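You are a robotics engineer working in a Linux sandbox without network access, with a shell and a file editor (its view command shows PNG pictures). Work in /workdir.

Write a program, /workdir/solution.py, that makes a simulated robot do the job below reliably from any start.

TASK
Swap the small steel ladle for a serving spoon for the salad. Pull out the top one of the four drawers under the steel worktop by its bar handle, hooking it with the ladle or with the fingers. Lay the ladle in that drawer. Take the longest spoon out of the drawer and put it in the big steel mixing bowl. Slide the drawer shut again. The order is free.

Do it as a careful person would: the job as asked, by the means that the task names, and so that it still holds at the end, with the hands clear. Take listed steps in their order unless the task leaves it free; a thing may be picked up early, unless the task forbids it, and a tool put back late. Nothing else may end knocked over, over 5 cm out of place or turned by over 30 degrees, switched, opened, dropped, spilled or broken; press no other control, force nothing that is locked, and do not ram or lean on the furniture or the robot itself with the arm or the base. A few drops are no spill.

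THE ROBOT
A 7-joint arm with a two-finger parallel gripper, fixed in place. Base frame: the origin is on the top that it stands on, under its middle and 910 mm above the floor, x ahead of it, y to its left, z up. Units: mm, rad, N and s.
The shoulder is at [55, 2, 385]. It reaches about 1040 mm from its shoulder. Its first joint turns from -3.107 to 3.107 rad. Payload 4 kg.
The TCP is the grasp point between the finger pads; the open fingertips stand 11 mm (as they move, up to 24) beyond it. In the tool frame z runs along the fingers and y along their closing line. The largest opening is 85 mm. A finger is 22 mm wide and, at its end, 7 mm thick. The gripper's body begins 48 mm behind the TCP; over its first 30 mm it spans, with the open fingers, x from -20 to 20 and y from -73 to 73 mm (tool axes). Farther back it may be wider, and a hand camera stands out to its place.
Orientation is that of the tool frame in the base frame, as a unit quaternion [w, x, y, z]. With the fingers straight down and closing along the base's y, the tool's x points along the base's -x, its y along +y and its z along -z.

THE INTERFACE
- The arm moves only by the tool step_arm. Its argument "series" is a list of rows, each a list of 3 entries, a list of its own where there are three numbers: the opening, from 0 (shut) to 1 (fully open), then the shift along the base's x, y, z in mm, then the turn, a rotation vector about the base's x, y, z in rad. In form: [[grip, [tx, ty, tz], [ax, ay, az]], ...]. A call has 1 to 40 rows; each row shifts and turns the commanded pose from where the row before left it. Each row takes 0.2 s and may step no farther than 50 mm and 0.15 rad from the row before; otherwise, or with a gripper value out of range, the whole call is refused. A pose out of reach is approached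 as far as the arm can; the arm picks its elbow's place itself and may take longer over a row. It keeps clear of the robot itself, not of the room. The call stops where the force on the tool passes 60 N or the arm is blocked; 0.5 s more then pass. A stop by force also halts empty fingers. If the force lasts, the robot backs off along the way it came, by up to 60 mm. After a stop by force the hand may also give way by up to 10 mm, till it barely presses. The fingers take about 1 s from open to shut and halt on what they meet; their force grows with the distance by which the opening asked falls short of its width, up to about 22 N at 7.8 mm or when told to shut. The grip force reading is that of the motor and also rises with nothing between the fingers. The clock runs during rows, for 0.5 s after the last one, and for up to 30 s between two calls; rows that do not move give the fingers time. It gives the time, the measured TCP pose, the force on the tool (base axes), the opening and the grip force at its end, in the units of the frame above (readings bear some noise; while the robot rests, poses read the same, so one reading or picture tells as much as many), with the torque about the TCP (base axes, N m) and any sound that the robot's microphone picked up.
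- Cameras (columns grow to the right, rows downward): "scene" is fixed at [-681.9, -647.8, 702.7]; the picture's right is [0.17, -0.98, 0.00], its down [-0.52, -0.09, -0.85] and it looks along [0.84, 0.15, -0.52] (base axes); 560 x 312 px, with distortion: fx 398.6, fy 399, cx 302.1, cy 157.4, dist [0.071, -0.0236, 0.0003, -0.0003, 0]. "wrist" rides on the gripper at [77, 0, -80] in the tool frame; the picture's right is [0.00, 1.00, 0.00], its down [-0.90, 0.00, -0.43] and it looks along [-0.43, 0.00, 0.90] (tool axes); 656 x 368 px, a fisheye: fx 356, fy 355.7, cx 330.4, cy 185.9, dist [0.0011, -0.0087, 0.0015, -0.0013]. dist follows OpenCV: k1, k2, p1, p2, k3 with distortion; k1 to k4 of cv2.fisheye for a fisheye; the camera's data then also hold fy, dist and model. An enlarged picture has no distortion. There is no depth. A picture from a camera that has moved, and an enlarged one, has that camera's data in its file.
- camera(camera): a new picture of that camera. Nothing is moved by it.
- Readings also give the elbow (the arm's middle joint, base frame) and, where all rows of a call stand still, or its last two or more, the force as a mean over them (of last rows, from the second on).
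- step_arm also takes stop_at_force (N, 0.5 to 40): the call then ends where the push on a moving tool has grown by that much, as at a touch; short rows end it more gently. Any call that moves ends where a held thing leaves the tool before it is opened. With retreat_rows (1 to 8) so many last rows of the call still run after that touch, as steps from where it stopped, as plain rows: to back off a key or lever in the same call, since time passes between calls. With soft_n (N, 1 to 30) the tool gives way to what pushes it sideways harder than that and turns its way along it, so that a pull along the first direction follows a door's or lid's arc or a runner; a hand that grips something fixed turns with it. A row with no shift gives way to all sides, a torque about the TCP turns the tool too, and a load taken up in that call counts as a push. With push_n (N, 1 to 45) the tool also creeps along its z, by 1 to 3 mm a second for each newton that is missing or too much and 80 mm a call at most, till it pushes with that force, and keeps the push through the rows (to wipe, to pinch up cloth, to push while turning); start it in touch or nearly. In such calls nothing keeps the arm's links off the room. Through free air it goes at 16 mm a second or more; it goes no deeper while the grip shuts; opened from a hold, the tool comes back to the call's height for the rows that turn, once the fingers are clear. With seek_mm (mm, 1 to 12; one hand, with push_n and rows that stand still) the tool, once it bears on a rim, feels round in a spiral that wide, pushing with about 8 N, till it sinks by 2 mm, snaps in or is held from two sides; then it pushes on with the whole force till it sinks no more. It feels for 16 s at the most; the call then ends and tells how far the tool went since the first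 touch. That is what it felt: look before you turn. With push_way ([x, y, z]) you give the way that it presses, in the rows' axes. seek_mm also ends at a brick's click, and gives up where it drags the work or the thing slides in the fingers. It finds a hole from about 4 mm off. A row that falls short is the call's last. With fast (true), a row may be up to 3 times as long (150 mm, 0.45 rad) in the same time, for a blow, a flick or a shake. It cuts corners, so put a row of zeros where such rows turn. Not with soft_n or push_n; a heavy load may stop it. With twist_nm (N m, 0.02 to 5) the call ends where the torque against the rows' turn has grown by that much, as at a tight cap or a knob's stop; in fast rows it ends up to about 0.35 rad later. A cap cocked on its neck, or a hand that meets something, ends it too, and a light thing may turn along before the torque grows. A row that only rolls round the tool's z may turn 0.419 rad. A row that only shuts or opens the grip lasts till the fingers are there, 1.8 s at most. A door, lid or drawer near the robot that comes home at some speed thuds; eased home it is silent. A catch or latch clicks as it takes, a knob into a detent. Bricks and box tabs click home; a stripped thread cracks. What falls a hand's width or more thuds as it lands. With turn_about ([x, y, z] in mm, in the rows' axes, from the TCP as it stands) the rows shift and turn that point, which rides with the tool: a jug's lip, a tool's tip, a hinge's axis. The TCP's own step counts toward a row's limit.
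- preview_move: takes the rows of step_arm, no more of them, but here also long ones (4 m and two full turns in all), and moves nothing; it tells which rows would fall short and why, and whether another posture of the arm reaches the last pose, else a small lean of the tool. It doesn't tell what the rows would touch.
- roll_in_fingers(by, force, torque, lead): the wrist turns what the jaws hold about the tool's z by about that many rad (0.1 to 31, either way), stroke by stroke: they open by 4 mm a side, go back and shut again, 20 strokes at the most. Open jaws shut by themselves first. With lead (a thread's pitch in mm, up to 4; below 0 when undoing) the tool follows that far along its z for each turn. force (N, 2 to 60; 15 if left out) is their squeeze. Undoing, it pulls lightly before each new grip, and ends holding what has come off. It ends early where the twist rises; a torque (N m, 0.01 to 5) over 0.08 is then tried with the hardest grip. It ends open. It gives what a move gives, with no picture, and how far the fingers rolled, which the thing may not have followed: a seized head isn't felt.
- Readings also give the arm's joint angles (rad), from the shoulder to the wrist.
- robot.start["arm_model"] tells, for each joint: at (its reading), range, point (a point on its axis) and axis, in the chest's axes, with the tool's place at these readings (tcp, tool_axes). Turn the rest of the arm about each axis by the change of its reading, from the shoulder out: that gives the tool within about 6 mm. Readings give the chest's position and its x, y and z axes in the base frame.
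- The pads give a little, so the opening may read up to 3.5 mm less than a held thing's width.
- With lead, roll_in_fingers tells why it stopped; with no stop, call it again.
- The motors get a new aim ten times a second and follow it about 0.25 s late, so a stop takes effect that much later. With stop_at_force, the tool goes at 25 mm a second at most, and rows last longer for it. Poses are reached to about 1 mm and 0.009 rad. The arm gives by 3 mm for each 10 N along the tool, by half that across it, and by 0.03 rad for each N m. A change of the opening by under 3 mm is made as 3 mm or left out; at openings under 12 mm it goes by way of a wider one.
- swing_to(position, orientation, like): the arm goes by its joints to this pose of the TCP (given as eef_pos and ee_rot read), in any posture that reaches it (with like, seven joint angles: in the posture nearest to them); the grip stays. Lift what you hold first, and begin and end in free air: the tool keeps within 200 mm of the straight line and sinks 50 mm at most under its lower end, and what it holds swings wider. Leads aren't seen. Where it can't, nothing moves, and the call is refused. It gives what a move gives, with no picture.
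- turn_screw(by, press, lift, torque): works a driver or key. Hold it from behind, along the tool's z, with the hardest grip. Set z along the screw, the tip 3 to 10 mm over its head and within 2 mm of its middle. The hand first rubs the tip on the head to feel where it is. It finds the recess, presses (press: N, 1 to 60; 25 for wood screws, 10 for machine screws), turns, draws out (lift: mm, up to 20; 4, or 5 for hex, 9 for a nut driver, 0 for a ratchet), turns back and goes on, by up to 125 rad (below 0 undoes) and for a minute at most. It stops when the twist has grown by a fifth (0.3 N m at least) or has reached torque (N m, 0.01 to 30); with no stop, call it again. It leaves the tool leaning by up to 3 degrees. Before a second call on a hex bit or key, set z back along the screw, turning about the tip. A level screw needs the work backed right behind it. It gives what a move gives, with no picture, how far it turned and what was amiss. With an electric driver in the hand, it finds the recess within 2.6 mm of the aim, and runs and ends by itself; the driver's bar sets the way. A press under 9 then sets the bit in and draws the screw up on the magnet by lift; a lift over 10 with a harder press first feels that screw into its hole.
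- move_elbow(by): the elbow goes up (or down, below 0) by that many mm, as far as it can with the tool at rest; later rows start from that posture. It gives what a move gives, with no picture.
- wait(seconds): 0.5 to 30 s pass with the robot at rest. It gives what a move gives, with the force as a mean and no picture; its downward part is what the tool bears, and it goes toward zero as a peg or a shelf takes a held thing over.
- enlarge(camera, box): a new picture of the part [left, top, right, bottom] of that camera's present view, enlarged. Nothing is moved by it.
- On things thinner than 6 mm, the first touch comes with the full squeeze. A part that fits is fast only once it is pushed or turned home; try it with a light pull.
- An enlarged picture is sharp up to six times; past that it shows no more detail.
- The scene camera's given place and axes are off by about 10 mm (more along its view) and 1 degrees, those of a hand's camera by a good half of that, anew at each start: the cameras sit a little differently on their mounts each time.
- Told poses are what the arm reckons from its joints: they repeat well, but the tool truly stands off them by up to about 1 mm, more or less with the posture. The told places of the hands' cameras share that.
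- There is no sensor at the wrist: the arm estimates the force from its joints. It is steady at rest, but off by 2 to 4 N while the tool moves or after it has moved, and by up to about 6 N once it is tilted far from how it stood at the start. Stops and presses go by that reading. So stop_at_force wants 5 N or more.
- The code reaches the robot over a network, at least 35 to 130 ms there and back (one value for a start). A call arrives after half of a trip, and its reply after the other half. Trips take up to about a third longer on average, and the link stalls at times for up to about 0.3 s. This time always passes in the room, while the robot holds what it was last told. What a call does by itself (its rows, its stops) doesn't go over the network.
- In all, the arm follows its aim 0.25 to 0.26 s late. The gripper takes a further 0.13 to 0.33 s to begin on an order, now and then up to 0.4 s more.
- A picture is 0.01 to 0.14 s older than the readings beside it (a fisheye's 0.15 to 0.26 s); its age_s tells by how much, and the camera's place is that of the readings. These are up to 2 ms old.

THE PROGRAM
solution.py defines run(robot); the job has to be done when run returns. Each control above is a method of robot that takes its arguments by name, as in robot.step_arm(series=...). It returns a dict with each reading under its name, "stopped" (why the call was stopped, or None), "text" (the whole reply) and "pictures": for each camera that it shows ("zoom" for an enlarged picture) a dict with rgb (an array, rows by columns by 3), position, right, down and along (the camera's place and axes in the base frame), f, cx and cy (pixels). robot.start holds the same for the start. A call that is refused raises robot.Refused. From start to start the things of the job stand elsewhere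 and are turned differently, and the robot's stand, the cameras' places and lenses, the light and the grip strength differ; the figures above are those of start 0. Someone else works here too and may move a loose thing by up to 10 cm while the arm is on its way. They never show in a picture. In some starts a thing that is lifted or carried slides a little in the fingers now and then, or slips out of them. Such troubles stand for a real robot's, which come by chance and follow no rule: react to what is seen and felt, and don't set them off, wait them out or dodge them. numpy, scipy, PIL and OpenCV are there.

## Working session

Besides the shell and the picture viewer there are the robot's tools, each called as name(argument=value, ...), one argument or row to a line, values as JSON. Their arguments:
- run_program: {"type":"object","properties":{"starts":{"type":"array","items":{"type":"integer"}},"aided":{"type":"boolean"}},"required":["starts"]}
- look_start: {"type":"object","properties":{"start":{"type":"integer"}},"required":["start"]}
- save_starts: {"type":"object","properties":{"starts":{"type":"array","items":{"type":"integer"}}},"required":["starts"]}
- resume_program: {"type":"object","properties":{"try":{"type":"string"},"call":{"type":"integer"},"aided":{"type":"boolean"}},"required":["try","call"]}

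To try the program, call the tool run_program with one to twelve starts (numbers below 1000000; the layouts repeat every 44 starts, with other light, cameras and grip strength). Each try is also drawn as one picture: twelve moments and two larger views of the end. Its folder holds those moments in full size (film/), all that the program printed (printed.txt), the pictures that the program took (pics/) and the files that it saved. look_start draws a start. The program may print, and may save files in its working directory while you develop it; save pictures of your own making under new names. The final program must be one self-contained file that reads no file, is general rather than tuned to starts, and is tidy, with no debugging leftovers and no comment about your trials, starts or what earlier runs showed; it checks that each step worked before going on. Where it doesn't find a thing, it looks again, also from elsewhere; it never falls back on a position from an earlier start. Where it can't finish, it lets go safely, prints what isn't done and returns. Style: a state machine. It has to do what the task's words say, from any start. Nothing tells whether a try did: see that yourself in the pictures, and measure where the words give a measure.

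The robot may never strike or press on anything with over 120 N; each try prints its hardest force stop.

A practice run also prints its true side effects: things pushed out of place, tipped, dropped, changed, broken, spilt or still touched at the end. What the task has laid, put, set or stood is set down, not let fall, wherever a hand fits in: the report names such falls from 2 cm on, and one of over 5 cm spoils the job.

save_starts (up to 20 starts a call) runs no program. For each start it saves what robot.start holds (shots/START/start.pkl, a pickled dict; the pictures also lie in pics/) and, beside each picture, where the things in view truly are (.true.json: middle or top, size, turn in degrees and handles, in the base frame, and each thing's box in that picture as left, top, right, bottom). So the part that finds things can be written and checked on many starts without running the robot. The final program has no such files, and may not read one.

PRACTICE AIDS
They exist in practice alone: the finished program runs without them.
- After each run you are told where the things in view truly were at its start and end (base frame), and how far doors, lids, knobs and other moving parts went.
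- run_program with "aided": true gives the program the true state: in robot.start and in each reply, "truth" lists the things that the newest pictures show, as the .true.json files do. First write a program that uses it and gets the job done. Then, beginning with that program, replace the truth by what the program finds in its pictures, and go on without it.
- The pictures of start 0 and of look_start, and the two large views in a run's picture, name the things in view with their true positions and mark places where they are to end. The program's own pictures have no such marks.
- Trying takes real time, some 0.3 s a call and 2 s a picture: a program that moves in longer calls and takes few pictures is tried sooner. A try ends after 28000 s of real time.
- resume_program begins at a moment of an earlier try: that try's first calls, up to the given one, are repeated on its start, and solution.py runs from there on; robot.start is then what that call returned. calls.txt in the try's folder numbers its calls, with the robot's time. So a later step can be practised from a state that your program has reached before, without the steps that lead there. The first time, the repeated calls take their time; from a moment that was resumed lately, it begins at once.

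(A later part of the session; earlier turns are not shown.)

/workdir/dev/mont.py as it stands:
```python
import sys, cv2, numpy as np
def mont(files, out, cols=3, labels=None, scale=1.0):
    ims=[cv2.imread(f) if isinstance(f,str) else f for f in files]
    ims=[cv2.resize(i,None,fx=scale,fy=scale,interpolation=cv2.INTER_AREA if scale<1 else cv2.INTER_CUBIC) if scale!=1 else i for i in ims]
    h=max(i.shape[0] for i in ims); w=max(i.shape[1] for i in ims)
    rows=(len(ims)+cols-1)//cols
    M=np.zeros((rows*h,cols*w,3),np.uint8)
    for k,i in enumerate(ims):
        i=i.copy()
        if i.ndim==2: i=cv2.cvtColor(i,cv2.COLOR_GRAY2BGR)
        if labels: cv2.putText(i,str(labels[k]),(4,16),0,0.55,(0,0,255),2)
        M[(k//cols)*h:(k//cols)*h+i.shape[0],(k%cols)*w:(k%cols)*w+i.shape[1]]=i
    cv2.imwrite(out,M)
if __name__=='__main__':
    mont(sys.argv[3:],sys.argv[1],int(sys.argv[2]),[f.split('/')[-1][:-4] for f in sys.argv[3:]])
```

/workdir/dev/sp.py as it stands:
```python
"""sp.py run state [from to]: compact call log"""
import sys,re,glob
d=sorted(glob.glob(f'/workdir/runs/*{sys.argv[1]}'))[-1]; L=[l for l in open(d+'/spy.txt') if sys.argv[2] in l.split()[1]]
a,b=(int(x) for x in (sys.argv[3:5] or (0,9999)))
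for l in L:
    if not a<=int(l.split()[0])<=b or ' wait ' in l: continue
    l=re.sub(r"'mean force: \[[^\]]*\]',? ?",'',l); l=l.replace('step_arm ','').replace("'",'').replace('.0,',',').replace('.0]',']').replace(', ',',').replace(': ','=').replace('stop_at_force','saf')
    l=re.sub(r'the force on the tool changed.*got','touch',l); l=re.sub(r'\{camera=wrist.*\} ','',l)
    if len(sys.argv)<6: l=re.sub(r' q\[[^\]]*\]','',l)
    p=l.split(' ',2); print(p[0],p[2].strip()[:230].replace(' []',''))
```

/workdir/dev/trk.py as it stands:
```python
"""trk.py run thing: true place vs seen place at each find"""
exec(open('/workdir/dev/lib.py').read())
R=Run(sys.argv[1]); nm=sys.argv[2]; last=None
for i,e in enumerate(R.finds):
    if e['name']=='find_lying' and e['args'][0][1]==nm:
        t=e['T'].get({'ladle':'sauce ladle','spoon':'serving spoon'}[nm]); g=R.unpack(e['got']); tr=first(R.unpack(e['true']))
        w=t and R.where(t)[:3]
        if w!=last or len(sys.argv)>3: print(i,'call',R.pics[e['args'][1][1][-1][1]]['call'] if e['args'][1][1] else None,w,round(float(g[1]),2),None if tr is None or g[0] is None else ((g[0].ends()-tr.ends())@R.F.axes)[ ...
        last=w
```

run_program(
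  starts=[401,325,326,327,330,332,333,334,335,336,339,340],
  aided=true,
)

```text
start 401: the program ran to its end; ended at 480 s after 230 calls; force stops 0; side effects: none; picture: runs/030_start401/film.png
truly, at the start (base frame, mm): top drawer middle [700.0, 127.0, -131.0], slid to 0.0 (shut 0.0, open 475.0); sauce ladle middle [788.0, -6.0, 30.0], turned 108.0 degrees; steel mixing bowl middle [425.0, 31.0, 63.0], turned -157.0 degrees; toaster oven temperature dial middle [572.0, 323.0, 192.0], turned to 0.0 degrees (shut 0.0, open 270.0); toaster oven door middle [351.0, 337.0, 143.0], turned to -0.0 degrees (shut 0.0, open 88.0); toaster oven timer dial middle [572.0, 323.0, 94.0], turned to 0.0 degrees (shut 0.0, open 270.0); tongs middle [650.0, 301.0, 15.0], turned 91.0 degrees
truly, at the end (base frame, mm): top drawer middle [700.0, 127.0, -131.0], slid to 0.0 (shut 0.0, open 475.0); serving spoon middle [415.0, 88.0, 84.0], turned -81.0 degrees; steel mixing bowl middle [425.0, 31.0, 63.0], turned -157.0 degrees; toaster oven door middle [351.0, 337.0, 143.0], turned to -0.0 degrees (shut 0.0, open 88.0); toaster oven temperature dial middle [572.0, 323.0, 192.0], turned to 0.0 degrees (shut 0.0, open 270.0)
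truly, parts that move: top drawer slides from 0 (shut) to 475 (open) mm: 0 at the start, 0 to 417.6 on the way, 0 at the end; toaster oven temperature dial turns from 0 (shut) to 270 (open) degrees: 0 at the start, 0 to 0 on the way, 0 at the end; toaster oven door turns from 0 (shut) to 88 (open) degrees: -0 at the start, -0 to -0 on the way, -0 at the end; toaster oven timer dial turns from 0 (shut) to 270 (open) degrees: 0 at the start, 0 to 0 on the way, 0 at the end; second drawer slides from 0 (shut) to 475 (open) mm: 0 at the start, 0 to 0 on the way, 0 at the end; third drawer slides from 0 (shut) to 475 (open) mm: 0 at the start, 0 to 0 on the way, 0 at the end; induction hob heat dial turns from 210 (shut) to 0 (open) degrees: 210 at the start, 210 to 210 on the way, 210 at the end
? take_spoon find_lying 14 10 [4.   0.68 0.  ]
TAKE_SPOON: the spoon is not between the fingers
TAKE_SPOON: the fingers met something on their way down
Done.

start 325: the program ran to its end; ended at 323 s after 153 calls; force stops 0; side effects: none; picture: runs/030_start325/film.png
truly, at the start (base frame, mm): top drawer middle [370.0, 479.0, -131.0], slid to 0.0 (shut 0.0, open 475.0); sauce ladle middle [588.0, 493.0, 30.0], turned 173.0 degrees; steel mixing bowl middle [228.0, 289.0, 63.0], turned -135.0 degrees
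truly, at the end (base frame, mm): top drawer middle [370.0, 479.0, -131.0], slid to -0.0 (shut 0.0, open 475.0); serving spoon middle [166.0, 310.0, 86.0], turned -19.0 degrees; steel mixing bowl middle [228.0, 289.0, 63.0], turned -135.0 degrees; toaster oven temperature dial middle [141.0, 526.0, 192.0], turned to 0.0 degrees (shut 0.0, open 270.0); toaster oven door middle [-25.0, 381.0, 143.0], turned to -0.0 degrees (shut 0.0, open 88.0); toaster oven timer dial middle [141.0, 526.0, 94.0], turned to 0.0 degrees (shut 0.0, open 270.0)
truly, parts that move: top drawer slides from 0 (shut) to 475 (open) mm: 0 at the start, 0 to 467.4 on the way, -0 at the end; toaster oven temperature dial turns from 0 (shut) to 270 (open) degrees: 0 at the start, 0 to 0 on the way, 0 at the end; toaster oven door turns from 0 (shut) to 88 (open) degrees: -0 at the start, -0 to -0 on the way, -0 at the end; toaster oven timer dial turns from 0 (shut) to 270 (open) degrees: 0 at the start, 0 to 0 on the way, 0 at the end; second drawer slides from 0 (shut) to 475 (open) mm: 0 at the start, 0 to 0 on the way, 0 at the end; third drawer slides from 0 (shut) to 475 (open) mm: 0 at the start, 0 to 0 on the way, 0 at the end
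Done.

start 326: the program ran to its end; ended at 304 s after 147 calls; force stops 0; side effects: none; picture: runs/030_start326/film.png
truly, at the start (base frame, mm): top drawer middle [585.0, -405.0, -131.0], slid to 0.0 (shut 0.0, open 475.0); sauce ladle middle [676.0, -588.0, 30.0], turned -10.0 degrees; steel mixing bowl middle [431.0, -375.0, 63.0], turned -45.0 degrees; toaster oven temperature dial middle [632.0, -176.0, 192.0], turned to 0.0 degrees (shut 0.0, open 270.0); toaster oven door middle [487.0, -10.0, 143.0], turned to -0.0 degrees (shut 0.0, open 88.0); toaster oven timer dial middle [632.0, -176.0, 94.0], turned to 0.0 degrees (shut 0.0, open 270.0)
truly, at the end (base frame, mm): top drawer middle [585.0, -405.0, -131.0], slid to 0.0 (shut 0.0, open 475.0); serving spoon middle [474.0, -336.0, 84.0], turned -140.0 degrees; steel mixing bowl middle [431.0, -375.0, 63.0], turned -45.0 degrees; toaster oven temperature dial middle [632.0, -176.0, 192.0], turned to 0.0 degrees (shut 0.0, open 270.0); toaster oven timer dial middle [632.0, -176.0, 94.0], turned to 0.0 degrees (shut 0.0, open 270.0); toaster oven door middle [487.0, -10.0, 143.0], turned to -0.0 degrees (shut 0.0, open 88.0)
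truly, parts that move: top drawer slides from 0 (shut) to 475 (open) mm: 0 at the start, 0 to 361.9 on the way, 0 at the end; toaster oven temperature dial turns from 0 (shut) to 270 (open) degrees: 0 at the start, 0 to 0 on the way, 0 at the end; toaster oven door turns from 0 (shut) to 88 (open) degrees: -0 at the start, -0 to -0 on the way, -0 at the end; toaster oven timer dial turns from 0 (shut) to 270 (open) degrees: 0 at the start, 0 to 0 on the way, 0 at the end; second drawer slides from 0 (shut) to 475 (open) mm: 0 at the start, 0 to 0 on the way, 0 at the end; third drawer slides from 0 (shut) to 475 (open) mm: 0 at the start, 0 to 0 on the way, 0 at the end
Done.

start 327: the program ran to its end; ended at 321 s after 153 calls; force stops 0; side effects: none; picture: runs/030_start327/film.png
truly, at the start (base frame, mm): top drawer middle [650.0, -127.0, -131.0], slid to 0.0 (shut 0.0, open 475.0); sauce ladle middle [528.0, -73.0, 30.0], turned -40.0 degrees; steel mixing bowl middle [895.0, -19.0, 63.0], turned -168.0 degrees
truly, at the end (base frame, mm): top drawer middle [650.0, -127.0, -131.0], slid to 0.0 (shut 0.0, open 475.0); serving spoon middle [948.0, -51.0, 85.0], turned 152.0 degrees; steel mixing bowl middle [895.0, -19.0, 63.0], turned -168.0 degrees; toaster oven temperature dial middle [778.0, -323.0, 192.0], turned to 0.0 degrees (shut 0.0, open 270.0); toaster oven timer dial middle [778.0, -323.0, 94.0], turned to 0.0 degrees (shut 0.0, open 270.0); toaster oven door middle [999.0, -337.0, 143.0], turned to -0.0 degrees (shut 0.0, open 88.0)
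truly, parts that move: top drawer slides from 0 (shut) to 475 (open) mm: 0 at the start, 0 to 453.4 on the way, 0 at the end; toaster oven temperature dial turns from 0 (shut) to 270 (open) degrees: 0 at the start, 0 to 0 on the way, 0 at the end; toaster oven timer dial turns from 0 (shut) to 270 (open) degrees: 0 at the start, 0 to 0 on the way, 0 at the end; toaster oven door turns from 0 (shut) to 88 (open) degrees: -0 at the start, -0 to -0 on the way, -0 at the end; second drawer slides from 0 (shut) to 475 (open) mm: 0 at the start, 0 to 0 on the way, 0 at the end; third drawer slides from 0 (shut) to 475 (open) mm: 0 at the start, 0 to 0 on the way, 0 at the end; induction hob heat dial turns from 210 (shut) to 0 (open) degrees: 210 at the start, 210 to 210 on the way, 210 at the end
Done.

start 330: the program ran to its end; ended at 392 s after 190 calls; force stops 0; side effects: none; picture: runs/030_start330/film.png
truly, at the start (base frame, mm): top drawer middle [441.0, 549.0, -131.0], slid to 0.0 (shut 0.0, open 475.0); sauce ladle middle [561.0, 562.0, 30.0], turned 143.0 degrees; steel mixing bowl middle [240.0, 330.0, 63.0], turned -83.0 degrees
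truly, at the end (base frame, mm): top drawer middle [441.0, 549.0, -131.0], slid to -0.0 (shut 0.0, open 475.0); serving spoon middle [177.0, 328.0, 85.0], turned 4.0 degrees; steel mixing bowl middle [240.0, 330.0, 63.0], turned -83.0 degrees; toaster oven door middle [45.0, 451.0, 143.0], turned to -0.0 degrees (shut 0.0, open 88.0); toaster oven temperature dial middle [211.0, 597.0, 192.0], turned to 0.0 degrees (shut 0.0, open 270.0)
truly, parts that move: top drawer slides from 0 (shut) to 475 (open) mm: 0 at the start, 0 to 393.8 on the way, -0 at the end; toaster oven temperature dial turns from 0 (shut) to 270 (open) degrees: 0 at the start, 0 to 0 on the way, 0 at the end; toaster oven door turns from 0 (shut) to 88 (open) degrees: -0 at the start, -0 to -0 on the way, -0 at the end; toaster oven timer dial turns from 0 (shut) to 270 (open) degrees: 0 at the start, 0 to 0 on the way, 0 at the end; second drawer slides from 0 (shut) to 475 (open) mm: 0 at the start, 0 to 0 on the way, 0 at the end; third drawer slides from 0 (shut) to 475 (open) mm: 0 at the start, 0 to 0 on the way, 0 at the end; induction hob heat dial turns from 210 (shut) to 0 (open) degrees: 210 at the start, 210 to 210 on the way, 210 at the end
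LAY_LADLE: the ladle is not between the fingers
Done.

start 332: the program ran to its end; ended at 311 s after 158 calls; force stops 0; side effects: none; picture: runs/030_start332/film.png
truly, at the start (base frame, mm): top drawer middle [549.0, 370.0, -131.0], slid to 0.0 (shut 0.0, open 475.0); sauce ladle middle [419.0, 303.0, 30.0], turned 46.0 degrees; steel mixing bowl middle [594.0, 588.0, 63.0], turned -48.0 degrees; turner middle [695.0, -200.0, 306.0], turned 135.0 degrees; honey bread middle [486.0, 63.0, 27.0]; whisk middle [621.0, -277.0, 322.0], turned 47.0 degrees; foil sheet middle [491.0, 62.0, 18.0], its own corners [[487.0, 147.0, 19.0], [404.0, 61.0, 18.0], [489.0, -22.0, 19.0], [577.0, 64.0, 20.0]], 100% lying open; large plate middle [489.0, 66.0, 23.0], turned -135.0 degrees; chopping board middle [497.0, 77.0, 6.0], turned -135.0 degrees
truly, at the end (base frame, mm): top drawer middle [549.0, 370.0, -131.0], slid to 0.0 (shut 0.0, open 475.0); serving spoon middle [635.0, 626.0, 83.0], turned -149.0 degrees; steel mixing bowl middle [594.0, 588.0, 63.0], turned -48.0 degrees; toaster oven temperature dial middle [779.0, 323.0, 192.0], turned to 0.0 degrees (shut 0.0, open 270.0); toaster oven timer dial middle [779.0, 323.0, 94.0], turned to 0.0 degrees (shut 0.0, open 270.0)
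truly, parts that move: top drawer slides from 0 (shut) to 475 (open) mm: 0 at the start, 0 to 398.8 on the way, 0 at the end; toaster oven temperature dial turns from 0 (shut) to 270 (open) degrees: 0 at the start, 0 to 0 on the way, 0 at the end; toaster oven timer dial turns from 0 (shut) to 270 (open) degrees: 0 at the start, 0 to 0 on the way, 0 at the end; toaster oven door turns from 0 (shut) to 88 (open) degrees: -0 at the start, -0 to -0 on the way, -0 at the end; second drawer slides from 0 (shut) to 475 (open) mm: 0 at the start, 0 to 0 on the way, 0 at the end; third drawer slides from 0 (shut) to 475 (open) mm: 0 at the start, 0 to 0 on the way, 0 at the end
? find_things fit_edge 2 6 
Done.

start 333: the program ran to its end; ended at 570 s after 238 calls; force stops 0; side effects: none; picture: runs/030_start333/film.png
truly, at the start (base frame, mm): top drawer middle [650.0, 127.0, -131.0], slid to 0.0 (shut 0.0, open 475.0); sauce ladle middle [864.0, -55.0, 30.0], turned 173.0 degrees; steel mixing bowl middle [309.0, 130.0, 63.0], turned -177.0 degrees; toaster oven temperature dial middle [522.0, 323.0, 192.0], turned to 0.0 degrees (shut 0.0, open 270.0); toaster oven timer dial middle [522.0, 323.0, 94.0], turned to 0.0 degrees (shut 0.0, open 270.0); toaster oven door middle [301.0, 337.0, 143.0], turned to -0.0 degrees (shut 0.0, open 88.0); tongs middle [600.0, 301.0, 15.0], turned 91.0 degrees
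truly, at the end (base frame, mm): top drawer middle [650.0, 127.0, -131.0], slid to 0.0 (shut 0.0, open 475.0); serving spoon middle [258.0, 174.0, 87.0], turned -38.0 degrees; steel mixing bowl middle [309.0, 130.0, 63.0], turned -177.0 degrees; toaster oven door middle [301.0, 337.0, 143.0], turned to -0.0 degrees (shut 0.0, open 88.0); toaster oven temperature dial middle [522.0, 323.0, 192.0], turned to 0.0 degrees (shut 0.0, open 270.0)
truly, parts that move: top drawer slides from 0 (shut) to 475 (open) mm: 0 at the start, 0 to 454.7 on the way, 0 at the end; toaster oven temperature dial turns from 0 (shut) to 270 (open) degrees: 0 at the start, 0 to 0 on the way, 0 at the end; toaster oven timer dial turns from 0 (shut) to 270 (open) degrees: 0 at the start, 0 to 0 on the way, 0 at the end; toaster oven door turns from 0 (shut) to 88 (open) degrees: -0 at the start, -0 to -0 on the way, -0 at the end; second drawer slides from 0 (shut) to 475 (open) mm: 0 at the start, 0 to 0 on the way, 0 at the end; third drawer slides from 0 (shut) to 475 (open) mm: 0 at the start, 0 to 0 on the way, 0 at the end; induction hob heat dial turns from 210 (shut) to 0 (open) degrees: 210 at the start, 210 to 210 on the way, 210 at the end
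? find_things fit_edge 2 7 
TAKE_LADLE: the ladle is not between the fingers
? lay_ladle find_lying 29 999 [21.    0.43  0.34]
? lay_ladle find_lying 31 999 [21.    0.42  0.37]
? lay_ladle find_lying 32 999 [13.    0.33  0.28]
? lay_ladle find_lying 33 999 [25.    0.31  0.26]
? withdraw find_in_bowl 37 35 0.42
Done.

start 334: the program ran to its end; ended at 634 s after 313 calls; force stops 0; side effects: honey dipper was pushed out of place; picture: runs/030_start334/film.png
truly, at the start (base frame, mm): top drawer middle [650.0, 127.0, -131.0], slid to 0.0 (shut 0.0, open 475.0); sauce ladle middle [756.0, 15.0, 30.0], turned -55.0 degrees; steel mixing bowl middle [325.0, 65.0, 63.0], turned -141.0 degrees
truly, at the end (base frame, mm): top drawer middle [650.0, 127.0, -131.0], slid to 0.0 (shut 0.0, open 475.0); steel mixing bowl middle [325.0, 65.0, 63.0], turned -141.0 degrees; toaster oven door middle [301.0, 337.0, 143.0], turned to -0.0 degrees (shut 0.0, open 88.0); toaster oven temperature dial middle [522.0, 323.0, 192.0], turned to 0.0 degrees (shut 0.0, open 270.0)
truly, parts that move: top drawer slides from 0 (shut) to 475 (open) mm: 0 at the start, 0 to 456.3 on the way, 0 at the end; toaster oven temperature dial turns from 0 (shut) to 270 (open) degrees: 0 at the start, 0 to 0 on the way, 0 at the end; toaster oven door turns from 0 (shut) to 88 (open) degrees: -0 at the start, -0 to -0 on the way, -0 at the end; toaster oven timer dial turns from 0 (shut) to 270 (open) degrees: 0 at the start, 0 to 0 on the way, 0 at the end; second drawer slides from 0 (shut) to 475 (open) mm: 0 at the start, 0 to 0 on the way, 0 at the end; third drawer slides from 0 (shut) to 475 (open) mm: 0 at the start, 0 to 0 on the way, 0 at the end
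TAKE_SPOON: the spoon is not between the fingers
TAKE_SPOON: the spoon is not between the fingers
? take_spoon find_lying 25 13 [12.    0.52  0.26]
TAKE_SPOON: the fingers met something on their way down
? take_spoon find_lying 31 10 [4.   0.59 0.  ]
TAKE_SPOON: the fingers met something on their way down
? take_spoon find_lying 36 12 [9.   0.65 0.  ]
? take_spoon find_lying 37 11 [4.   0.54 0.  ]
TAKE_SPOON: the fingers met something on their way down
TAKE_LADLE: the ladle is not between the fingers
LAY_LADLE: the ladle is not between the fingers
Not done: the longest spoon is not in the bowl.

start 335: the program ran to its end; ended at 493 s after 225 calls; force stops 0; side effects: none; picture: runs/030_start335/film.png
truly, at the start (base frame, mm): top drawer middle [549.0, -370.0, -131.0], slid to 0.0 (shut 0.0, open 475.0); sauce ladle middle [610.0, -581.0, 30.0], turned 112.0 degrees; steel mixing bowl middle [327.0, -301.0, 63.0], turned -43.0 degrees
truly, at the end (base frame, mm): top drawer middle [549.0, -370.0, -131.0], slid to 0.0 (shut 0.0, open 475.0); serving spoon middle [359.0, -246.0, 86.0], turned -120.0 degrees; steel mixing bowl middle [327.0, -301.0, 63.0], turned -43.0 degrees; toaster oven temperature dial middle [597.0, -140.0, 192.0], turned to 0.0 degrees (shut 0.0, open 270.0); toaster oven door middle [451.0, 25.0, 143.0], turned to -0.0 degrees (shut 0.0, open 88.0)
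truly, parts that move: top drawer slides from 0 (shut) to 475 (open) mm: 0 at the start, 0 to 398.3 on the way, 0 at the end; toaster oven temperature dial turns from 0 (shut) to 270 (open) degrees: 0 at the start, 0 to 0 on the way, 0 at the end; toaster oven door turns from 0 (shut) to 88 (open) degrees: -0 at the start, -0 to -0 on the way, -0 at the end; toaster oven timer dial turns from 0 (shut) to 270 (open) degrees: 0 at the start, 0 to 0 on the way, 0 at the end; second drawer slides from 0 (shut) to 475 (open) mm: 0 at the start, 0 to 0 on the way, 0 at the end; third drawer slides from 0 (shut) to 475 (open) mm: 0 at the start, 0 to 0 on the way, 0 at the end
TAKE_LADLE: the ladle is not between the fingers
TAKE_LADLE: the ladle is not between the fingers
? lay_ladle find_lying 25 999 [21.    0.4   0.32]
? lay_ladle find_lying 27 999 [21.    0.39  0.32]
? lay_ladle find_lying 28 999 [13.    0.37  0.36]
? lay_ladle find_lying 29 999 [21.    0.41  0.33]
? lay_ladle find_lying 30 999 [25.    0.37  0.33]
? lay_ladle find_lying 31 999 [21.    0.41  0.26]
Done.

start 336: the program ran to its end; ended at 344 s after 164 calls; force stops 0; side effects: none; picture: runs/030_start336/film.png
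truly, at the start (base frame, mm): top drawer middle [-77.0, 600.0, -131.0], slid to 0.0 (shut 0.0, open 475.0); sauce ladle middle [24.0, 898.0, 30.0], turned -16.0 degrees; steel mixing bowl middle [51.0, 571.0, 63.0], turned -89.0 degrees
truly, at the end (base frame, mm): top drawer middle [-77.0, 600.0, -131.0], slid to -0.0 (shut 0.0, open 475.0); serving spoon middle [-11.0, 570.0, 85.0], turned 3.0 degrees; steel mixing bowl middle [50.0, 571.0, 63.0], turned -88.0 degrees; toaster oven temperature dial middle [-273.0, 471.0, 192.0], turned to 0.0 degrees (shut 0.0, open 270.0)
truly, parts that move: top drawer slides from 0 (shut) to 475 (open) mm: 0 at the start, 0 to 452.6 on the way, -0 at the end; toaster oven temperature dial turns from 0 (shut) to 270 (open) degrees: 0 at the start, 0 to 0 on the way, 0 at the end; toaster oven door turns from 0 (shut) to 88 (open) degrees: -0 at the start, -0 to -0 on the way, -0 at the end; toaster oven timer dial turns from 0 (shut) to 270 (open) degrees: 0 at the start, 0 to 0 on the way, 0 at the end; second drawer slides from 0 (shut) to 475 (open) mm: 0 at the start, 0 to 0 on the way, 0 at the end; third drawer slides from 0 (shut) to 475 (open) mm: 0 at the start, 0 to 0 on the way, 0 at the end
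? find_things fit_edge 2 6 
Done.

start 339: the program ran to its end; ended at 303 s after 148 calls; force stops 0; side effects: none; picture: runs/030_start339/film.png
truly, at the start (base frame, mm): top drawer middle [370.0, 549.0, -131.0], slid to 0.0 (shut 0.0, open 475.0); sauce ladle middle [608.0, 529.0, 30.0], turned -138.0 degrees; steel mixing bowl middle [339.0, 396.0, 63.0], turned 45.0 degrees
truly, at the end (base frame, mm): top drawer middle [370.0, 549.0, -131.0], slid to 0.0 (shut 0.0, open 475.0); serving spoon middle [280.0, 417.0, 85.0], turned -20.0 degrees; steel mixing bowl middle [339.0, 396.0, 63.0], turned 45.0 degrees; toaster oven temperature dial middle [141.0, 597.0, 192.0], turned to 0.0 degrees (shut 0.0, open 270.0); toaster oven timer dial middle [141.0, 597.0, 94.0], turned to 0.0 degrees (shut 0.0, open 270.0); toaster oven door middle [-25.0, 451.0, 143.0], turned to -0.0 degrees (shut 0.0, open 88.0)
truly, parts that move: top drawer slides from 0 (shut) to 475 (open) mm: 0 at the start, 0 to 466.6 on the way, 0 at the end; toaster oven temperature dial turns from 0 (shut) to 270 (open) degrees: 0 at the start, 0 to 0 on the way, 0 at the end; toaster oven door turns from 0 (shut) to 88 (open) degrees: -0 at the start, -0 to -0 on the way, -0 at the end; toaster oven timer dial turns from 0 (shut) to 270 (open) degrees: 0 at the start, 0 to 0 on the way, 0 at the end; second drawer slides from 0 (shut) to 475 (open) mm: 0 at the start, 0 to 0 on the way, 0 at the end; third drawer slides from 0 (shut) to 475 (open) mm: 0 at the start, 0 to 0 on the way, 0 at the end
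Done.

start 340: the program ran to its end; ended at 296 s after 147 calls; force stops 0; side effects: none; picture: runs/030_start340/film.png
truly, at the start (base frame, mm): top drawer middle [585.0, -405.0, -131.0], slid to 0.0 (shut 0.0, open 475.0); sauce ladle middle [560.0, -595.0, 30.0], turned -109.0 degrees; steel mixing bowl middle [340.0, -289.0, 63.0], turned 35.0 degrees
truly, at the end (base frame, mm): top drawer middle [585.0, -405.0, -131.0], slid to 0.0 (shut 0.0, open 475.0); serving spoon middle [372.0, -233.0, 86.0], turned -118.0 degrees; steel mixing bowl middle [340.0, -289.0, 63.0], turned 35.0 degrees; toaster oven temperature dial middle [632.0, -176.0, 192.0], turned to 0.0 degrees (shut 0.0, open 270.0); toaster oven door middle [487.0, -10.0, 143.0], turned to -0.0 degrees (shut 0.0, open 88.0)
truly, parts that move: top drawer slides from 0 (shut) to 475 (open) mm: 0 at the start, 0 to 361.9 on the way, 0 at the end; toaster oven temperature dial turns from 0 (shut) to 270 (open) degrees: 0 at the start, 0 to 0 on the way, 0 at the end; toaster oven door turns from 0 (shut) to 88 (open) degrees: -0 at the start, -0 to -0 on the way, -0 at the end; toaster oven timer dial turns from 0 (shut) to 270 (open) degrees: 0 at the start, 0 to 0 on the way, 0 at the end; second drawer slides from 0 (shut) to 475 (open) mm: 0 at the start, 0 to 0 on the way, 0 at the end; third drawer slides from 0 (shut) to 475 (open) mm: 0 at the start, 0 to 0 on the way, 0 at the end; induction hob heat dial turns from 210 (shut) to 0 (open) degrees: 210 at the start, 210 to 210 on the way, 210 at the end
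Done.
```

```bash
cd /workdir; python dev/trk.py 030_start334 spoon all | head -40; python dev/sp.py 030_start334 take_spoon | grep -v swing_to | cut -c1-190
```

```text
12 call 82 ([86, -235, -139], 90, 0) 0.69 [[-1.0, 2.0], [-1.0, 2.0]]
13 call 85 ([86, -235, -139], 90, 0) 0.7 [[-1.0, 2.0], [-1.0, 2.0]]
18 call 110 ([76, -253, -139], 86, 14) 0.7 [[4.0, 2.0], [-6.0, 3.0]]
19 call 113 ([76, -253, -139], 86, 14) 0.69 [[5.0, 1.0], [-4.0, 2.0]]
24 call 138 ([118, -255, -139], 51, 179) 0.58 [[1.0, -5.0], [-7.0, 1.0]]
25 call 141 ([118, -255, -139], 51, 179) 0.52 [[-5.0, -11.0], [-10.0, -7.0]]
30 call 164 ([118, -255, -139], 51, 179) 0.61 [[2.0, -6.0], [-8.0, 1.0]]
31 call 167 ([118, -255, -139], 51, 179) 0.59 [[-3.0, -7.0], [-8.0, -3.0]]
36 call 191 ([118, -255, -139], 51, 179) 0.65 [[-6.0, 2.0], [-10.0, 5.0]]
37 call 194 ([118, -255, -139], 51, 179) 0.54 [[-4.0, -7.0], [-9.0, -4.0]]
71 enlarge pic 11
74 enlarge pic 12
78 enlarge pic 13
82 enlarge pic 14
83 {n=6,d=[-20,-69,-100],g=1.0} -> t172.3 [733.5,-321.4,108.8] F[0.8,-1.7,1.4] o85.3
85 enlarge pic 15
87 {n=1,d=[0,0,0],g=0.42} -> t178.4 [715.8,-309.5,3.7] F[0.1,0.4,0.3] o36.7
88 {n=5,d=[10,-15,-68],g=0.42} -> t180.0 [725.1,-324,-64.9] F[0.2,-1.1,-0.5] o36.4
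89 {saf=8,n=14,d=[8,-13,-58],g=0.42} -> t183.4 [733.7,-337.7,-122.2] F[0.4,0.2,-0.3] o36.4
90 {n=1,d=[0,0,0],g=0.0} -> t185.0 [733.8,-337.7,-122] F[0.5,-0.4,0.1] o9.7
91 {n=7,d=[-0,1,35],g=0.0} -> t187.0 [732.9,-336.5,-88.6] F[0.9,0.2,0] o9.7
92 {n=14,d=[1,-0,259],g=0.0} -> t188.4 [734.7,-336.7,5.3] F[-0.6,-1.1,0.1] o0.0 [stopped in row 5=the held thing left the tool; the commanded pose is now the measured one]
93 {n=6,d=[-13,18,87],g=0.0} -> t190.2 [721.4,-318.1,92.8] F[0.6,-0.2,-0.6] o0.0
94 {n=1,d=[0,0,0],g=1.0} -> t192.2 [721.4,-318.2,92.5] F[0.6,-0.1,-0.6] o85.0
99 enlarge pic 16
102 enlarge pic 17
106 enlarge pic 18
110 enlarge pic 19
111 {n=6,d=[-35,-112,-97],g=1.0} -> t229.3 [719.3,-363.5,112.5] F[1.1,0,-1.7] o85.3
113 enlarge pic 20
115 {n=1,d=[0,0,0],g=0.42} -> t235.3 [706.7,-345.6,-1.5] F[0,0.3,0.2] o35.6
116 {n=5,d=[8,-25,-65],g=0.42} -> t236.9 [714.9,-370.8,-66.2] F[0.7,-0.2,-0.5] o35.6
117 {saf=8,n=14,d=[7,-20,-56],g=0.42} -> t240.2 [722.3,-391.2,-121.3] F[1,0,1.2] o35.6
118 {n=1,d=[0,0,0],g=0.0} -> t241.8 [722.1,-390.9,-121.8] F[-1.1,0.6,1.4] o13.3
119 {n=7,d=[-0,-0,35],g=0.0} -> t243.3 [722.8,-391.6,-86.9] F[0.6,-0.7,0.5] o0.0 [stopped in row 6=the held thing left the tool; the commanded pose is now the measured one]
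120 {n=6,d=[-10,32,84],g=0.0} -> t245.1 [712.3,-360,-3.7] F[-1.1,0.3,1.5] o0.0
121 {n=4,d=[0,0,60],g=0.0} -> t246.5 [712.5,-359.7,56.5] F[-0.5,-0.5,-0.4] o0.0
122 {n=1,d=[0,0,0],g=1.0} -> t248.5 [712.5,-359.8,56.4] F[-0.5,-0.5,-0.4] o85.3
127 enlarge pic 21
130 enlarge pic 22
134 enlarge pic 23
138 enlarge pic 24
141 enlarge pic 25
144 {n=1,d=[0,0,0],g=0.42} -> t294.1 [728.2,-342.6,0.7] F[0.4,0.5,1] o36.7
145 {n=5,d=[19,-14,-66],g=0.42} -> t295.7 [746.7,-356.6,-65.3] F[0.7,0.6,-1.1] o36.4
146 {saf=8,n=14,d=[16,-13,-55],g=0.42} -> t299.1 [769.2,-370.1,-113.5] F[1.2,1,6.5] o37.1
147 {n=6,d=[-26,19,84],g=0.42} -> t300.9 [738.8,-349.1,-36.8] F[-0.4,-0.6,-1.2] o36.4
148 {n=3,d=[5,-2,7],g=0.42} -> t302.1 [743.6,-351,-29.2] F[0.1,0.8,-1.2] o36.4
149 {n=4,d=[0,0,60],g=0.42} -> t303.4 [743.6,-350.8,30.8] F[-0.2,-0.7,-0.9] o36.4
150 {n=1,d=[0,0,0],g=1.0} -> t305.2 [743.5,-350.8,30.4] F[-0.2,-0.6,-0.8] o85.0
154 enlarge pic 26
157 enlarge pic 27
161 enlarge pic 28
164 enlarge pic 29
167 enlarge pic 30
169 {n=1,d=[0,0,0],g=0.42} -> t342.4 [718.9,-356.4,0.6] F[0.6,0.5,0.1] o36.4
170 {n=5,d=[19,-14,-66],g=0.42} -> t344.0 [737.2,-370.3,-65.1] F[-1.2,0.5,0.7] o36.4
171 {saf=8,n=14,d=[17,-12,-55],g=0.42} -> t347.4 [758.6,-383.7,-114.4] F[-0.2,1,6.7] o36.7
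172 {n=6,d=[-26,18,84],g=0.42} -> t349.1 [728.3,-364.7,-36.5] F[-0.1,-0.1,0.4] o36.4
173 {n=3,d=[4,-1,6],g=0.42} -> t350.3 [731.7,-365.8,-30.3] F[-1.1,-0.4,0.4] o36.4
174 {n=4,d=[0,0,60],g=0.42} -> t351.8 [732.2,-365.9,30.5] F[-1,1,-1.7] o36.4
175 {n=1,d=[0,0,0],g=1.0} -> t353.4 [732.1,-365.8,30.2] F[-1.1,1.1,-1.6] o85.3
180 enlarge pic 31
183 enlarge pic 32
187 enlarge pic 33
191 enlarge pic 34
194 enlarge pic 35
196 {n=1,d=[0,0,0],g=0.42} -> t395.2 [725,-349.8,-0.1] F[-0.7,-0.8,0.4] o36.4
197 {n=5,d=[23,-10,-65],g=0.42} -> t397.5 [748,-359.7,-64.9] F[-0.8,0.3,-0.8] o36.4
198 {saf=8,n=14,d=[18,-9,-55],g=0.42} -> t400.9 [770.1,-368.9,-114.2] F[0.1,1.2,5.2] o36.7
199 {n=6,d=[-29,13,84],g=0.42} -> t402.7 [736.6,-354.9,-35.8] F[-0.6,-1.7,-0.7] o36.4
200 {n=3,d=[4,-1,6],g=0.42} -> t403.8 [741.7,-355.4,-30.2] F[0.8,1.1,-1.9] o36.4
201 {n=4,d=[0,0,60],g=0.42} -> t405.2 [741.6,-355.4,30.1] F[0.3,0.5,-0.9] o36.4
202 {n=1,d=[0,0,0],g=1.0} -> t406.8 [740.7,-355.6,29.8] F[-0.3,-0.1,-0.2] o85.3
```

```bash
cd /workdir; python dev/trk.py 030_start401 spoon all | head -40; python dev/sp.py 030_start401 take_spoon | grep -v swing_to | cut -c1-190; cat dev/trk.py; cat dev/seeit2.py; cat dev/lib.py
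```

```text
12 call 76 ([-13, 43, -138], 18, 17) 0.61 [[-3.0, 4.0], [-2.0, -0.0]]
13 call 79 ([-13, 43, -138], 18, 17) 0.63 [[-3.0, 3.0], [-2.0, 2.0]]
14 call 92 ([-9, 34, -139], 27, 10) 0.68 [[3.0, -5.0], [-5.0, 9.0]]
15 call 105 ([2, 17, -139], 40, 10) 0.71 [[5.0, -1.0], [-3.0, 9.0]]
20 call 130 ([3, -84, -131], 40, 18) 0.66 [[-3.0, 3.0], [-2.0, 2.0]]
21 call 133 ([3, -84, -131], 40, 18) 0.7 [[-5.0, 0.0], [-5.0, 0.0]]
26 call 154 ([3, -84, -131], 40, 18) 0.6 [[-3.0, -1.0], [-4.0, 1.0]]
27 call 157 ([3, -84, -131], 40, 18) 0.57 [[-5.0, 2.0], [-4.0, 1.0]]
66 enlarge pic 11
69 enlarge pic 12
72 enlarge pic 13
76 enlarge pic 14
79 enlarge pic 15
80 {n=1,d=[0,0,0],g=0.0} -> t169.1 [666.5,-226.2,69] F[0.4,-0.6,-0.2] o0.0
82 {n=6,d=[4,52,-61],g=0.0} -> t173.9 [562.1,-128.7,-86.2] F[0.6,-0.7,-0.6] o0.0
83 {saf=6,n=12,d=[2,32,-38],g=0.0} -> t176.9 [563.9,-96.9,-124] F[0.5,-1.7,-0.8] o0.0
84 {n=1,d=[0,0,0],g=0.0} -> t177.7 [563.9,-97,-124] F[0.3,-1.9,-1] o0.0
85 {saf=12,n=14,d=[13,-43,0],g=0.0} -> t181.0 [577.3,-139.8,-123.9] F[0.9,-0.5,0.8] o0.0
86 {n=1,d=[0,0,0],g=0.0} -> t181.8 [577.3,-139.7,-123.9] F[1,-0.5,0.8] o0.0
87 {n=3,d=[-1,-17,25],g=0.0} -> t183.0 [576.2,-157.1,-99.3] F[1.3,-0.6,-0.8] o0.0
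88 {n=6,d=[-4,-59,69],g=0.0} -> t184.7 [571.8,-215.3,-29.9] F[1.1,-1.1,-0.1] o0.0
89 {n=1,d=[0,0,0],g=1.0} -> t186.7 [571.7,-215.2,-30.2] F[1.1,-1.3,0] o85.1
90 {n=6,d=[78,-13,97],g=1.0} -> t188.6 [650.7,-229.1,67.3] F[0.2,-0.7,-0.1] o85.1
92 enlarge pic 16
93 {n=1,d=[0,0,0],g=0.0} -> t202.1 [650.5,-228.6,66.4] F[0.7,-0.8,0] o0.0
94 {n=5,d=[-32,48,-82],g=0.0} -> t203.7 [617.8,-180.4,-15.4] F[0.5,-0.4,-0.4] o0.0
95 {n=6,d=[-2,45,-66],g=0.0} -> t205.5 [615.2,-135.5,-81.7] F[1.2,0,0.5] o0.0
96 {saf=6,n=13,d=[-2,28,-42],g=0.0} -> t208.6 [613.6,-107.9,-123.2] F[1.3,0,1.7] o0.0
97 {n=1,d=[0,0,0],g=0.0} -> t209.4 [613.6,-107.9,-123.2] F[1.6,0.3,2] o0.0
98 {saf=12,n=14,d=[23,-39,0],g=0.0} -> t212.8 [636.1,-146.4,-123.2] F[0.7,-1,-0.6] o0.0
99 {n=1,d=[0,0,0],g=0.0} -> t213.5 [636.1,-146.4,-123.2] F[0.6,-0.9,-0.8] o0.0
100 {n=3,d=[1,-14,27],g=0.0} -> t214.7 [636.9,-160.6,-97.5] F[0.2,-0.3,0.8] o0.0
101 {n=6,d=[3,-51,76],g=0.0} -> t216.5 [640.8,-211.3,-21.3] F[0.6,-1.4,-0.7] o0.0
102 {n=1,d=[0,0,0],g=1.0} -> t218.4 [640.7,-211.2,-21.6] F[0.5,-1.7,-0.7] o85.1
103 {n=5,d=[14,-43,78],g=1.0} -> t220.1 [655.1,-254.7,57.1] F[0.3,-2.2,-1.2] o85.1
105 enlarge pic 17
108 {n=1,d=[0,0,0],g=0.42} -> t228.6 [616.9,-172.2,-19.1] F[-0.9,-2.9,-1.9] o36.5
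109 {n=5,d=[30,28,-56],g=0.42} -> t230.2 [646.6,-143.5,-75.4] F[0.5,-2.1,-1.5] o36.5
110 {saf=8,n=15,d=[27,23,-49],g=0.42} -> t233.8 [674,-121.7,-123.3] F[-0.1,-2.4,-1.5] o36.5
111 {n=1,d=[0,0,0],g=0.0} -> t235.1 [674,-121.8,-123.3] F[0.1,-2.6,-1.5] o12.8
112 {n=8,d=[-0,-29,34],g=0.0} -> t237.3 [673.8,-150.3,-89.1] F[0.1,-2.6,-1.9] o12.8
113 {n=18,d=[-0,-100,259],g=0.0} -> t239.1 [673.1,-251.1,-74.8] F[-0.4,-2.3,-0.3] o0.0 [stopped in row 6=the held thing left the tool; the commanded pose is now the measured one]
114 {n=6,d=[-40,-35,73],g=0.0} -> t240.9 [632.8,-286.5,-1.9] F[1.4,-1.6,0.4] o0.0
115 {n=4,d=[0,0,60],g=0.0} -> t242.3 [633.7,-285.9,57.5] F[-0.4,-2.1,-0.7] o0.0
116 {n=1,d=[0,0,0],g=1.0} -> t244.4 [633.6,-285.8,57.1] F[-0.3,-2.1,-0.5] o85.1
120 enlarge pic 18
123 enlarge pic 19
126 enlarge pic 20
130 enlarge pic 21
133 enlarge pic 22
136 {n=1,d=[0,0,0],g=0.42} -> t284.4 [675.7,-219.5,5.3] F[1.1,-1.5,1.6] o36.0
137 {n=5,d=[0,0,-70],g=0.42} -> t285.9 [676.2,-219.1,-65.2] F[0.9,-1.2,1.6] o36.0
138 {saf=8,n=14,d=[-0,-0,-59],g=0.42} -> t288.9 [680.7,-220.3,-108.8] F[-0.5,-0.3,1.5] o36.0 ["stopped in row 12=touch"]
139 {n=6,d=[-1,1,90],g=0.42} -> t290.7 [679.3,-218.6,-19] F[0.2,-0.7,0] o36.0
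140 {n=4,d=[0,0,60],g=0.42} -> t292.1 [679.8,-218.6,40.4] F[0.2,0,1.4] o36.0
141 {n=1,d=[0,0,0],g=1.0} -> t293.7 [679.8,-218.6,40.2] F[0.3,-0.2,1.4] o85.1
145 enlarge pic 23
148 enlarge pic 24
151 enlarge pic 25
154 enlarge pic 26
157 enlarge pic 27
159 {n=1,d=[0,0,0],g=0.42} -> t328.8 [708.6,-193.8,5.1] F[-0.3,-1.2,1.2] o36.5
160 {n=5,d=[0,-0,-70],g=0.42} -> t330.4 [708.6,-194.3,-64.8] F[0.8,-0.9,0.7] o36.5
161 {saf=8,n=14,d=[0,0,-60],g=0.42} -> t333.7 [710.6,-193.8,-121.9] F[-0.2,0.9,4.7] o36.8
162 {n=1,d=[0,0,0],g=0.0} -> t335.1 [708.9,-194.9,-123.2] F[0.1,-1.1,2.6] o9.6
163 {n=7,d=[-0,1,34],g=0.0} -> t337.1 [708.6,-193.5,-90.6] F[-0.4,-1.6,0.1] o9.6
164 {n=14,d=[0,-20,261],g=0.0} -> t340.4 [708.9,-214.2,169.8] F[0.5,-0.5,-0.5] o9.6
"""trk.py run thing: true place vs seen place at each find"""
exec(open('/workdir/dev/lib.py').read())
R=Run(sys.argv[1]); nm=sys.argv[2]; last=None
for i,e in enumerate(R.finds):
    if e['name']=='find_lying' and e['args'][0][1]==nm:
        t=e['T'].get({'ladle':'sauce ladle','spoon':'serving spoon'}[nm]); g=R.unpack(e['got']); tr=first(R.unpack(e['true']))
        w=t and R.where(t)[:3]
        if w!=last or len(sys.argv)>3: print(i,'call',R.pics[e['args'][1][1][-1][1]]['call'] if e['args'][1][1] else None,w,round(float(g[1]),2),None if tr is None or g[0] is None else ((g[0].ends()-tr.ends())@R.F.axes)[:,:2].round().tolist())
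        last=w
"""seeit2.py run:idx ... : whole picture (masked part dimmed) with the fit"""
exec(open('/workdir/dev/lib.py').read())
ims=[]
for a in sys.argv[1:]:
    r,i=a.split(':'); R=Run('start'+r if '_' not in r else r); e=R.finds[int(i)]; R.mount=e['mount']; A=R.args(e); g,q=find_lying(*A); tr=first(R.unpack(e['true'])) if 'true' in e else None
    p=max(A[1],key=lambda p:rate_utensil(unhidden(p,A[2],A[3]),g,1.)[0]); m=unhidden(p,A[2],A[3])
    parts=match([m],functools.partial(utensil_model,g.shape,7.),g.origin,g.axes,1.)[0]
    im=p.data['rgb'][...,::-1].copy(); im[m.fields[0][...,2]<.5]//=2
    o=utensil_model(g.shape,4,*np.round(unit(p.eye-g.origin)@g.axes,1)); im=draw(p,g.at(o.points),im,k=1); 
    for u,v in zip(*p.project(g.at(o.points))): cv2.circle(im,(int(u),int(v)),1,(0,255,0),-1)
    im=cv2.resize(im,(520,520),interpolation=cv2.INTER_AREA); cv2.putText(im,f'{a} {q:.2f} {parts.round(2)}'.replace('0.','.'),(5,20),0,.55,(0,0,255),2); ims.append(im)
    print(a,round(q,2),round(g.rest()[2],2),(unit(p.eye-g.origin)@R.F.axes).round(2),tr and (round(tr.rest()[2],2),((g.ends()-tr.ends())@R.F.axes).round().tolist()))
while len(ims)%3: ims.append(ims[0]*0)
cv2.imwrite('/workdir/dev/m.png',np.vstack([np.hstack(ims[i:i+3]) for i in range(0,len(ims),3)]))
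import sys,json,glob,pickle,time,os
for f in('p_motion','p_plan','p_see','truth'): exec(compile(open(f'/workdir/dev/{f}.py').read(),f,'exec'))
sys.path.insert(0,'/workdir/dev')
from vis import load
from mont import mont
def draw(pic,P,im=None,col=(0,255,0),k=1):
    if im is None: im=cv2.resize(pic.data['rgb'][...,::-1],None,fx=k,fy=k,interpolation=cv2.INTER_CUBIC)
    for u,v in zip(*pic.project(P)):
        if abs(u)<5e3 and abs(v)<5e3: cv2.circle(im,(int(round((u+.5)*k-.5)),int(round((v+.5)*k-.5))),1 if k>1 else 0,col,-1)
    return im
def field_image(pic,blur=0):
    f=pic.fields[blur]; h=(np.arctan2(f[...,1],f[...,0])%(2*np.pi))/2/np.pi*180
    return cv2.cvtColor(np.dstack([h,np.full_like(h,200),np.clip(np.linalg.norm(f[...,:2],axis=2),0,1)*255]).astype(np.uint8),cv2.COLOR_HSV2BGR)
def true_frame(T):
    d=T['top drawer']; a=np.array(d['axis']); a=heading(np.round(np.arctan2(a[1],a[0])/np.radians(5))*np.radians(5)); return Frame(np.array(d['handles'][0])-a*d['now'],-a)
class Rb: pass
def layout(i):
    r=Rb(); r.start=pickle.load(open(f'/workdir/shots/{i}/start.pkl','rb')); arm=Arm(r); T={}
    for c in('scene','wrist'):
        for t in json.load(open(f'/workdir/shots/{i}/pics/000_{c}.true.json'))['things']: T[t['name']]=t
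    room=Room(arm); room.frame=true_frame(T)
    room.bowl=Bowl(T['steel mixing bowl']['centre'])
    l=T['sauce ladle']; room.ladle=true_thing(LADLE,l)
    return arm,room
class Run:
    def __init__(s,r):
        s.dir=sorted(glob.glob(f'/workdir/runs/*{r}'))[-1]; s.name=os.path.basename(s.dir); s.start=int(s.name.split('start')[1])
        d=pickle.load(open(s.dir+'/finds.pkl','rb')); s.finds,s.pics=d['finds'],d['pics']
        s.files=sorted(glob.glob(s.dir+'/pics/*.png'))[2:]; s.mount=s.finds[0]['mount']
        s.arm,s.room=layout(s.start%44); s.F=s.room.frame
    def data(s,i):
        d={k:v for k,v in load(s.files[i]).items() if v is not None}; d['index']=i; return d
    def pic(s,i): return Picture(s.data(i),s.mount,s.pics[i]['opening'])
    def unpack(s,x):
        k=x[0]
        if k=='pic': return s.pic(x[1])
        if k=='list': return [s.unpack(y) for y in x[1]]
        if k=='room':
            r=Room(s.arm); vars(r).update({a:s.unpack(b) for a,b in x[1].items()})
            if isinstance(r.bowl,np.ndarray): r.bowl=Bowl(r.bowl)
            return r
        if k=='bowl': return Bowl(x[1],x[2])
        if k=='frame': return Frame(x[1],x[2])
        if k=='shape': return dict(ladle=LADLE,spoon=SPOON)[x[1]]
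        if k=='thing': return Utensil(dict(ladle=LADLE,spoon=SPOON)[x[1]],x[2],x[3])
        return x[1]
    def args(s,e): return [s.unpack(x) for x in e['args']]
    def show(s,ids,cols=4,scale=.6,out='/workdir/dev/m.png'):
        mont([s.files[i] for i in ids],out,cols,labels=[f"{s.start}:{i} {s.pics[i]['state']}" for i in ids],scale=scale)
    def where(s,t):
        a=heading(np.radians(t['yaw']))@s.F.axes
        return (s.F.local(t['centre']).round().astype(int).tolist(),int(np.degrees(np.arctan2(a[1],a[0]))),t['tilt'],t['foot_top_z'])
def crop(p,th,lab,size=150,k=2.6):
    u,v=p.project(th.at(th.shape.points)); c=int((u.min()+u.max())/2),int((v.min()+v.max())/2); h=int(max(np.ptp(u),np.ptp(v))/2*1.25); k=470/(2*h)
    o=utensil_model(th.shape,4,*np.round(unit(p.eye-th.origin)@th.axes,1))
    im=draw(p,th.at(o.points),k=k); im=cv2.copyMakeBorder(im,500,500,500,500,0); x,y=int(c[0]*k)+500,int(c[1]*k)+500
    im=im[y-235:y+235,x-235:x+235].copy(); cv2.putText(im,lab,(5,20),0,.6,(0,0,255),2); return im
def floor_pic(R,e):
    A=R.args(e); m=FloorMap(*A); room=A[1]; d=m.distances
    xs,ys=np.meshgrid(np.arange(-254,254,1.1),np.arange(18,-400,-1.1)); P=room.frame.origin+np.dstack([xs,ys,xs*0+FLOOR+4])@room.frame.axes.T
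    out=np.zeros(xs.shape+(3,),np.uint8)
    for p in A[0]:
        u,v=p.project(P); im=p.sample(p.data['rgb'][...,::-1].copy(),u,v); ok=(p.sample(unhidden(p,room,FLOOR).fields[0][...,2],u,v)>.5)|(out.sum(2)==0); out[ok]=im[ok]
    g=m.gap(np.dstack([xs,ys])); out[g<=0]=out[g<=0]*.6+[0,0,100]; out[(g>19)&(g<21.5)]=(0,160,0); cv2.putText(out,str(R.start),(5,20),0,.7,(255,0,0),2); return out
def true_mount(R):
    """mount that best fits the truly placed things"""
    f=R.dir+'/mount.npy'
    if os.path.exists(f): return np.load(f)
    obs=[]; seen=set()
    for e in R.finds:
        if 'T' not in e: continue
        T=e['T']; ids=lambda a:[a[1]] if a[0]=='pic' else [x[1] for x in a[1]]
        if e['name']=='find_pull':
            c=np.array([[0,-T['top drawer']['now'],BAR_HEIGHT]]); obs+=[(R.pic(i),lambda p,s,c=c:rate_bar([p],R.F,c,s)[0]) for i in ids(e['args'][0])[:1]]
        if e['name']=='find_bowl' and e['state']!='put_spoon':
            c=np.array(T['steel mixing bowl']['centre'])*[1,1,0]; obs+=[(R.pic(i),lambda p,s,c=c:match([p],bowl_model,c,np.eye(3),s)[0]@[.5,.3,.2]) for i in ids(e['args'][0])[-1:]]
        if e['name']=='find_lying' and len(obs)<14 and first(R.unpack(e['true'])) is not None:
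            th=first(R.unpack(e['true']))
            if abs(th.rest()[2])<.1: obs+=[(R.pic(i),lambda p,s,th=th:rate_utensil(p,th,s)[0]) for i in ids(e['args'][1])]
        if e['name']=='find_edge': obs+=[(R.pic(i),lambda p,s:.5*rate_edge([p],R.F,0.,s)[0,0]) for i in ids(e['args'][0])]
    fp=Picture(R.data(0),R.mount,None); obs.append((fp,lambda p,s:2*match([p],finger_model,p.p,p.R,s/6)[0,0]))
    def score(m,s):
        for p,_ in obs: p.set_mount(m)
        return np.mean([f(p,s) for p,f in obs])
    m=R.finds[3]['mount']
    for s in(4,2,1,1): m,q=climb(lambda m:score(m,s),m,s*np.array([.4,.4,.7,.003,.003,.003]))
    np.save(f,m); return m
def first(x): return x[0] if isinstance(x,(list,tuple)) else x
```

```bash
cd /workdir; export OMP_NUM_THREADS=1; timeout 500 python dev/seeit2.py 334:13 334:19 334:25 334:37 401:21 401:27
```

```text
334:13 0.7 -0.02 [-0.01 -0.04  1.  ] (np.float64(0.0), [[-1.0, 2.0, 0.0], [-1.0, 2.0, -0.0]])
334:19 0.69 -0.09 [-0.02 -0.13  0.99] (np.float64(0.24), [[5.0, 1.0, -1.0], [-4.0, 2.0, -0.0]])
334:25 0.52 -0.05 [-0.03 -0.21  0.98] (np.float64(3.12), [[-5.0, -11.0, 2.0], [-10.0, -7.0, 4.0]])
334:37 0.54 0.32 [-0.04 -0.11  0.99] (np.float64(3.12), [[-4.0, -7.0, 4.0], [-9.0, -4.0, 5.0]])
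401:21 0.7 0.13 [-0.03 -0.28  0.96] (np.float64(0.31), [[-5.0, 0.0, -1.0], [-5.0, 0.0, -1.0]])
401:27 0.57 0.27 [-0.03 -0.37  0.93] (np.float64(0.31), [[-5.0, 2.0, -0.0], [-4.0, 1.0, -0.0]])
```

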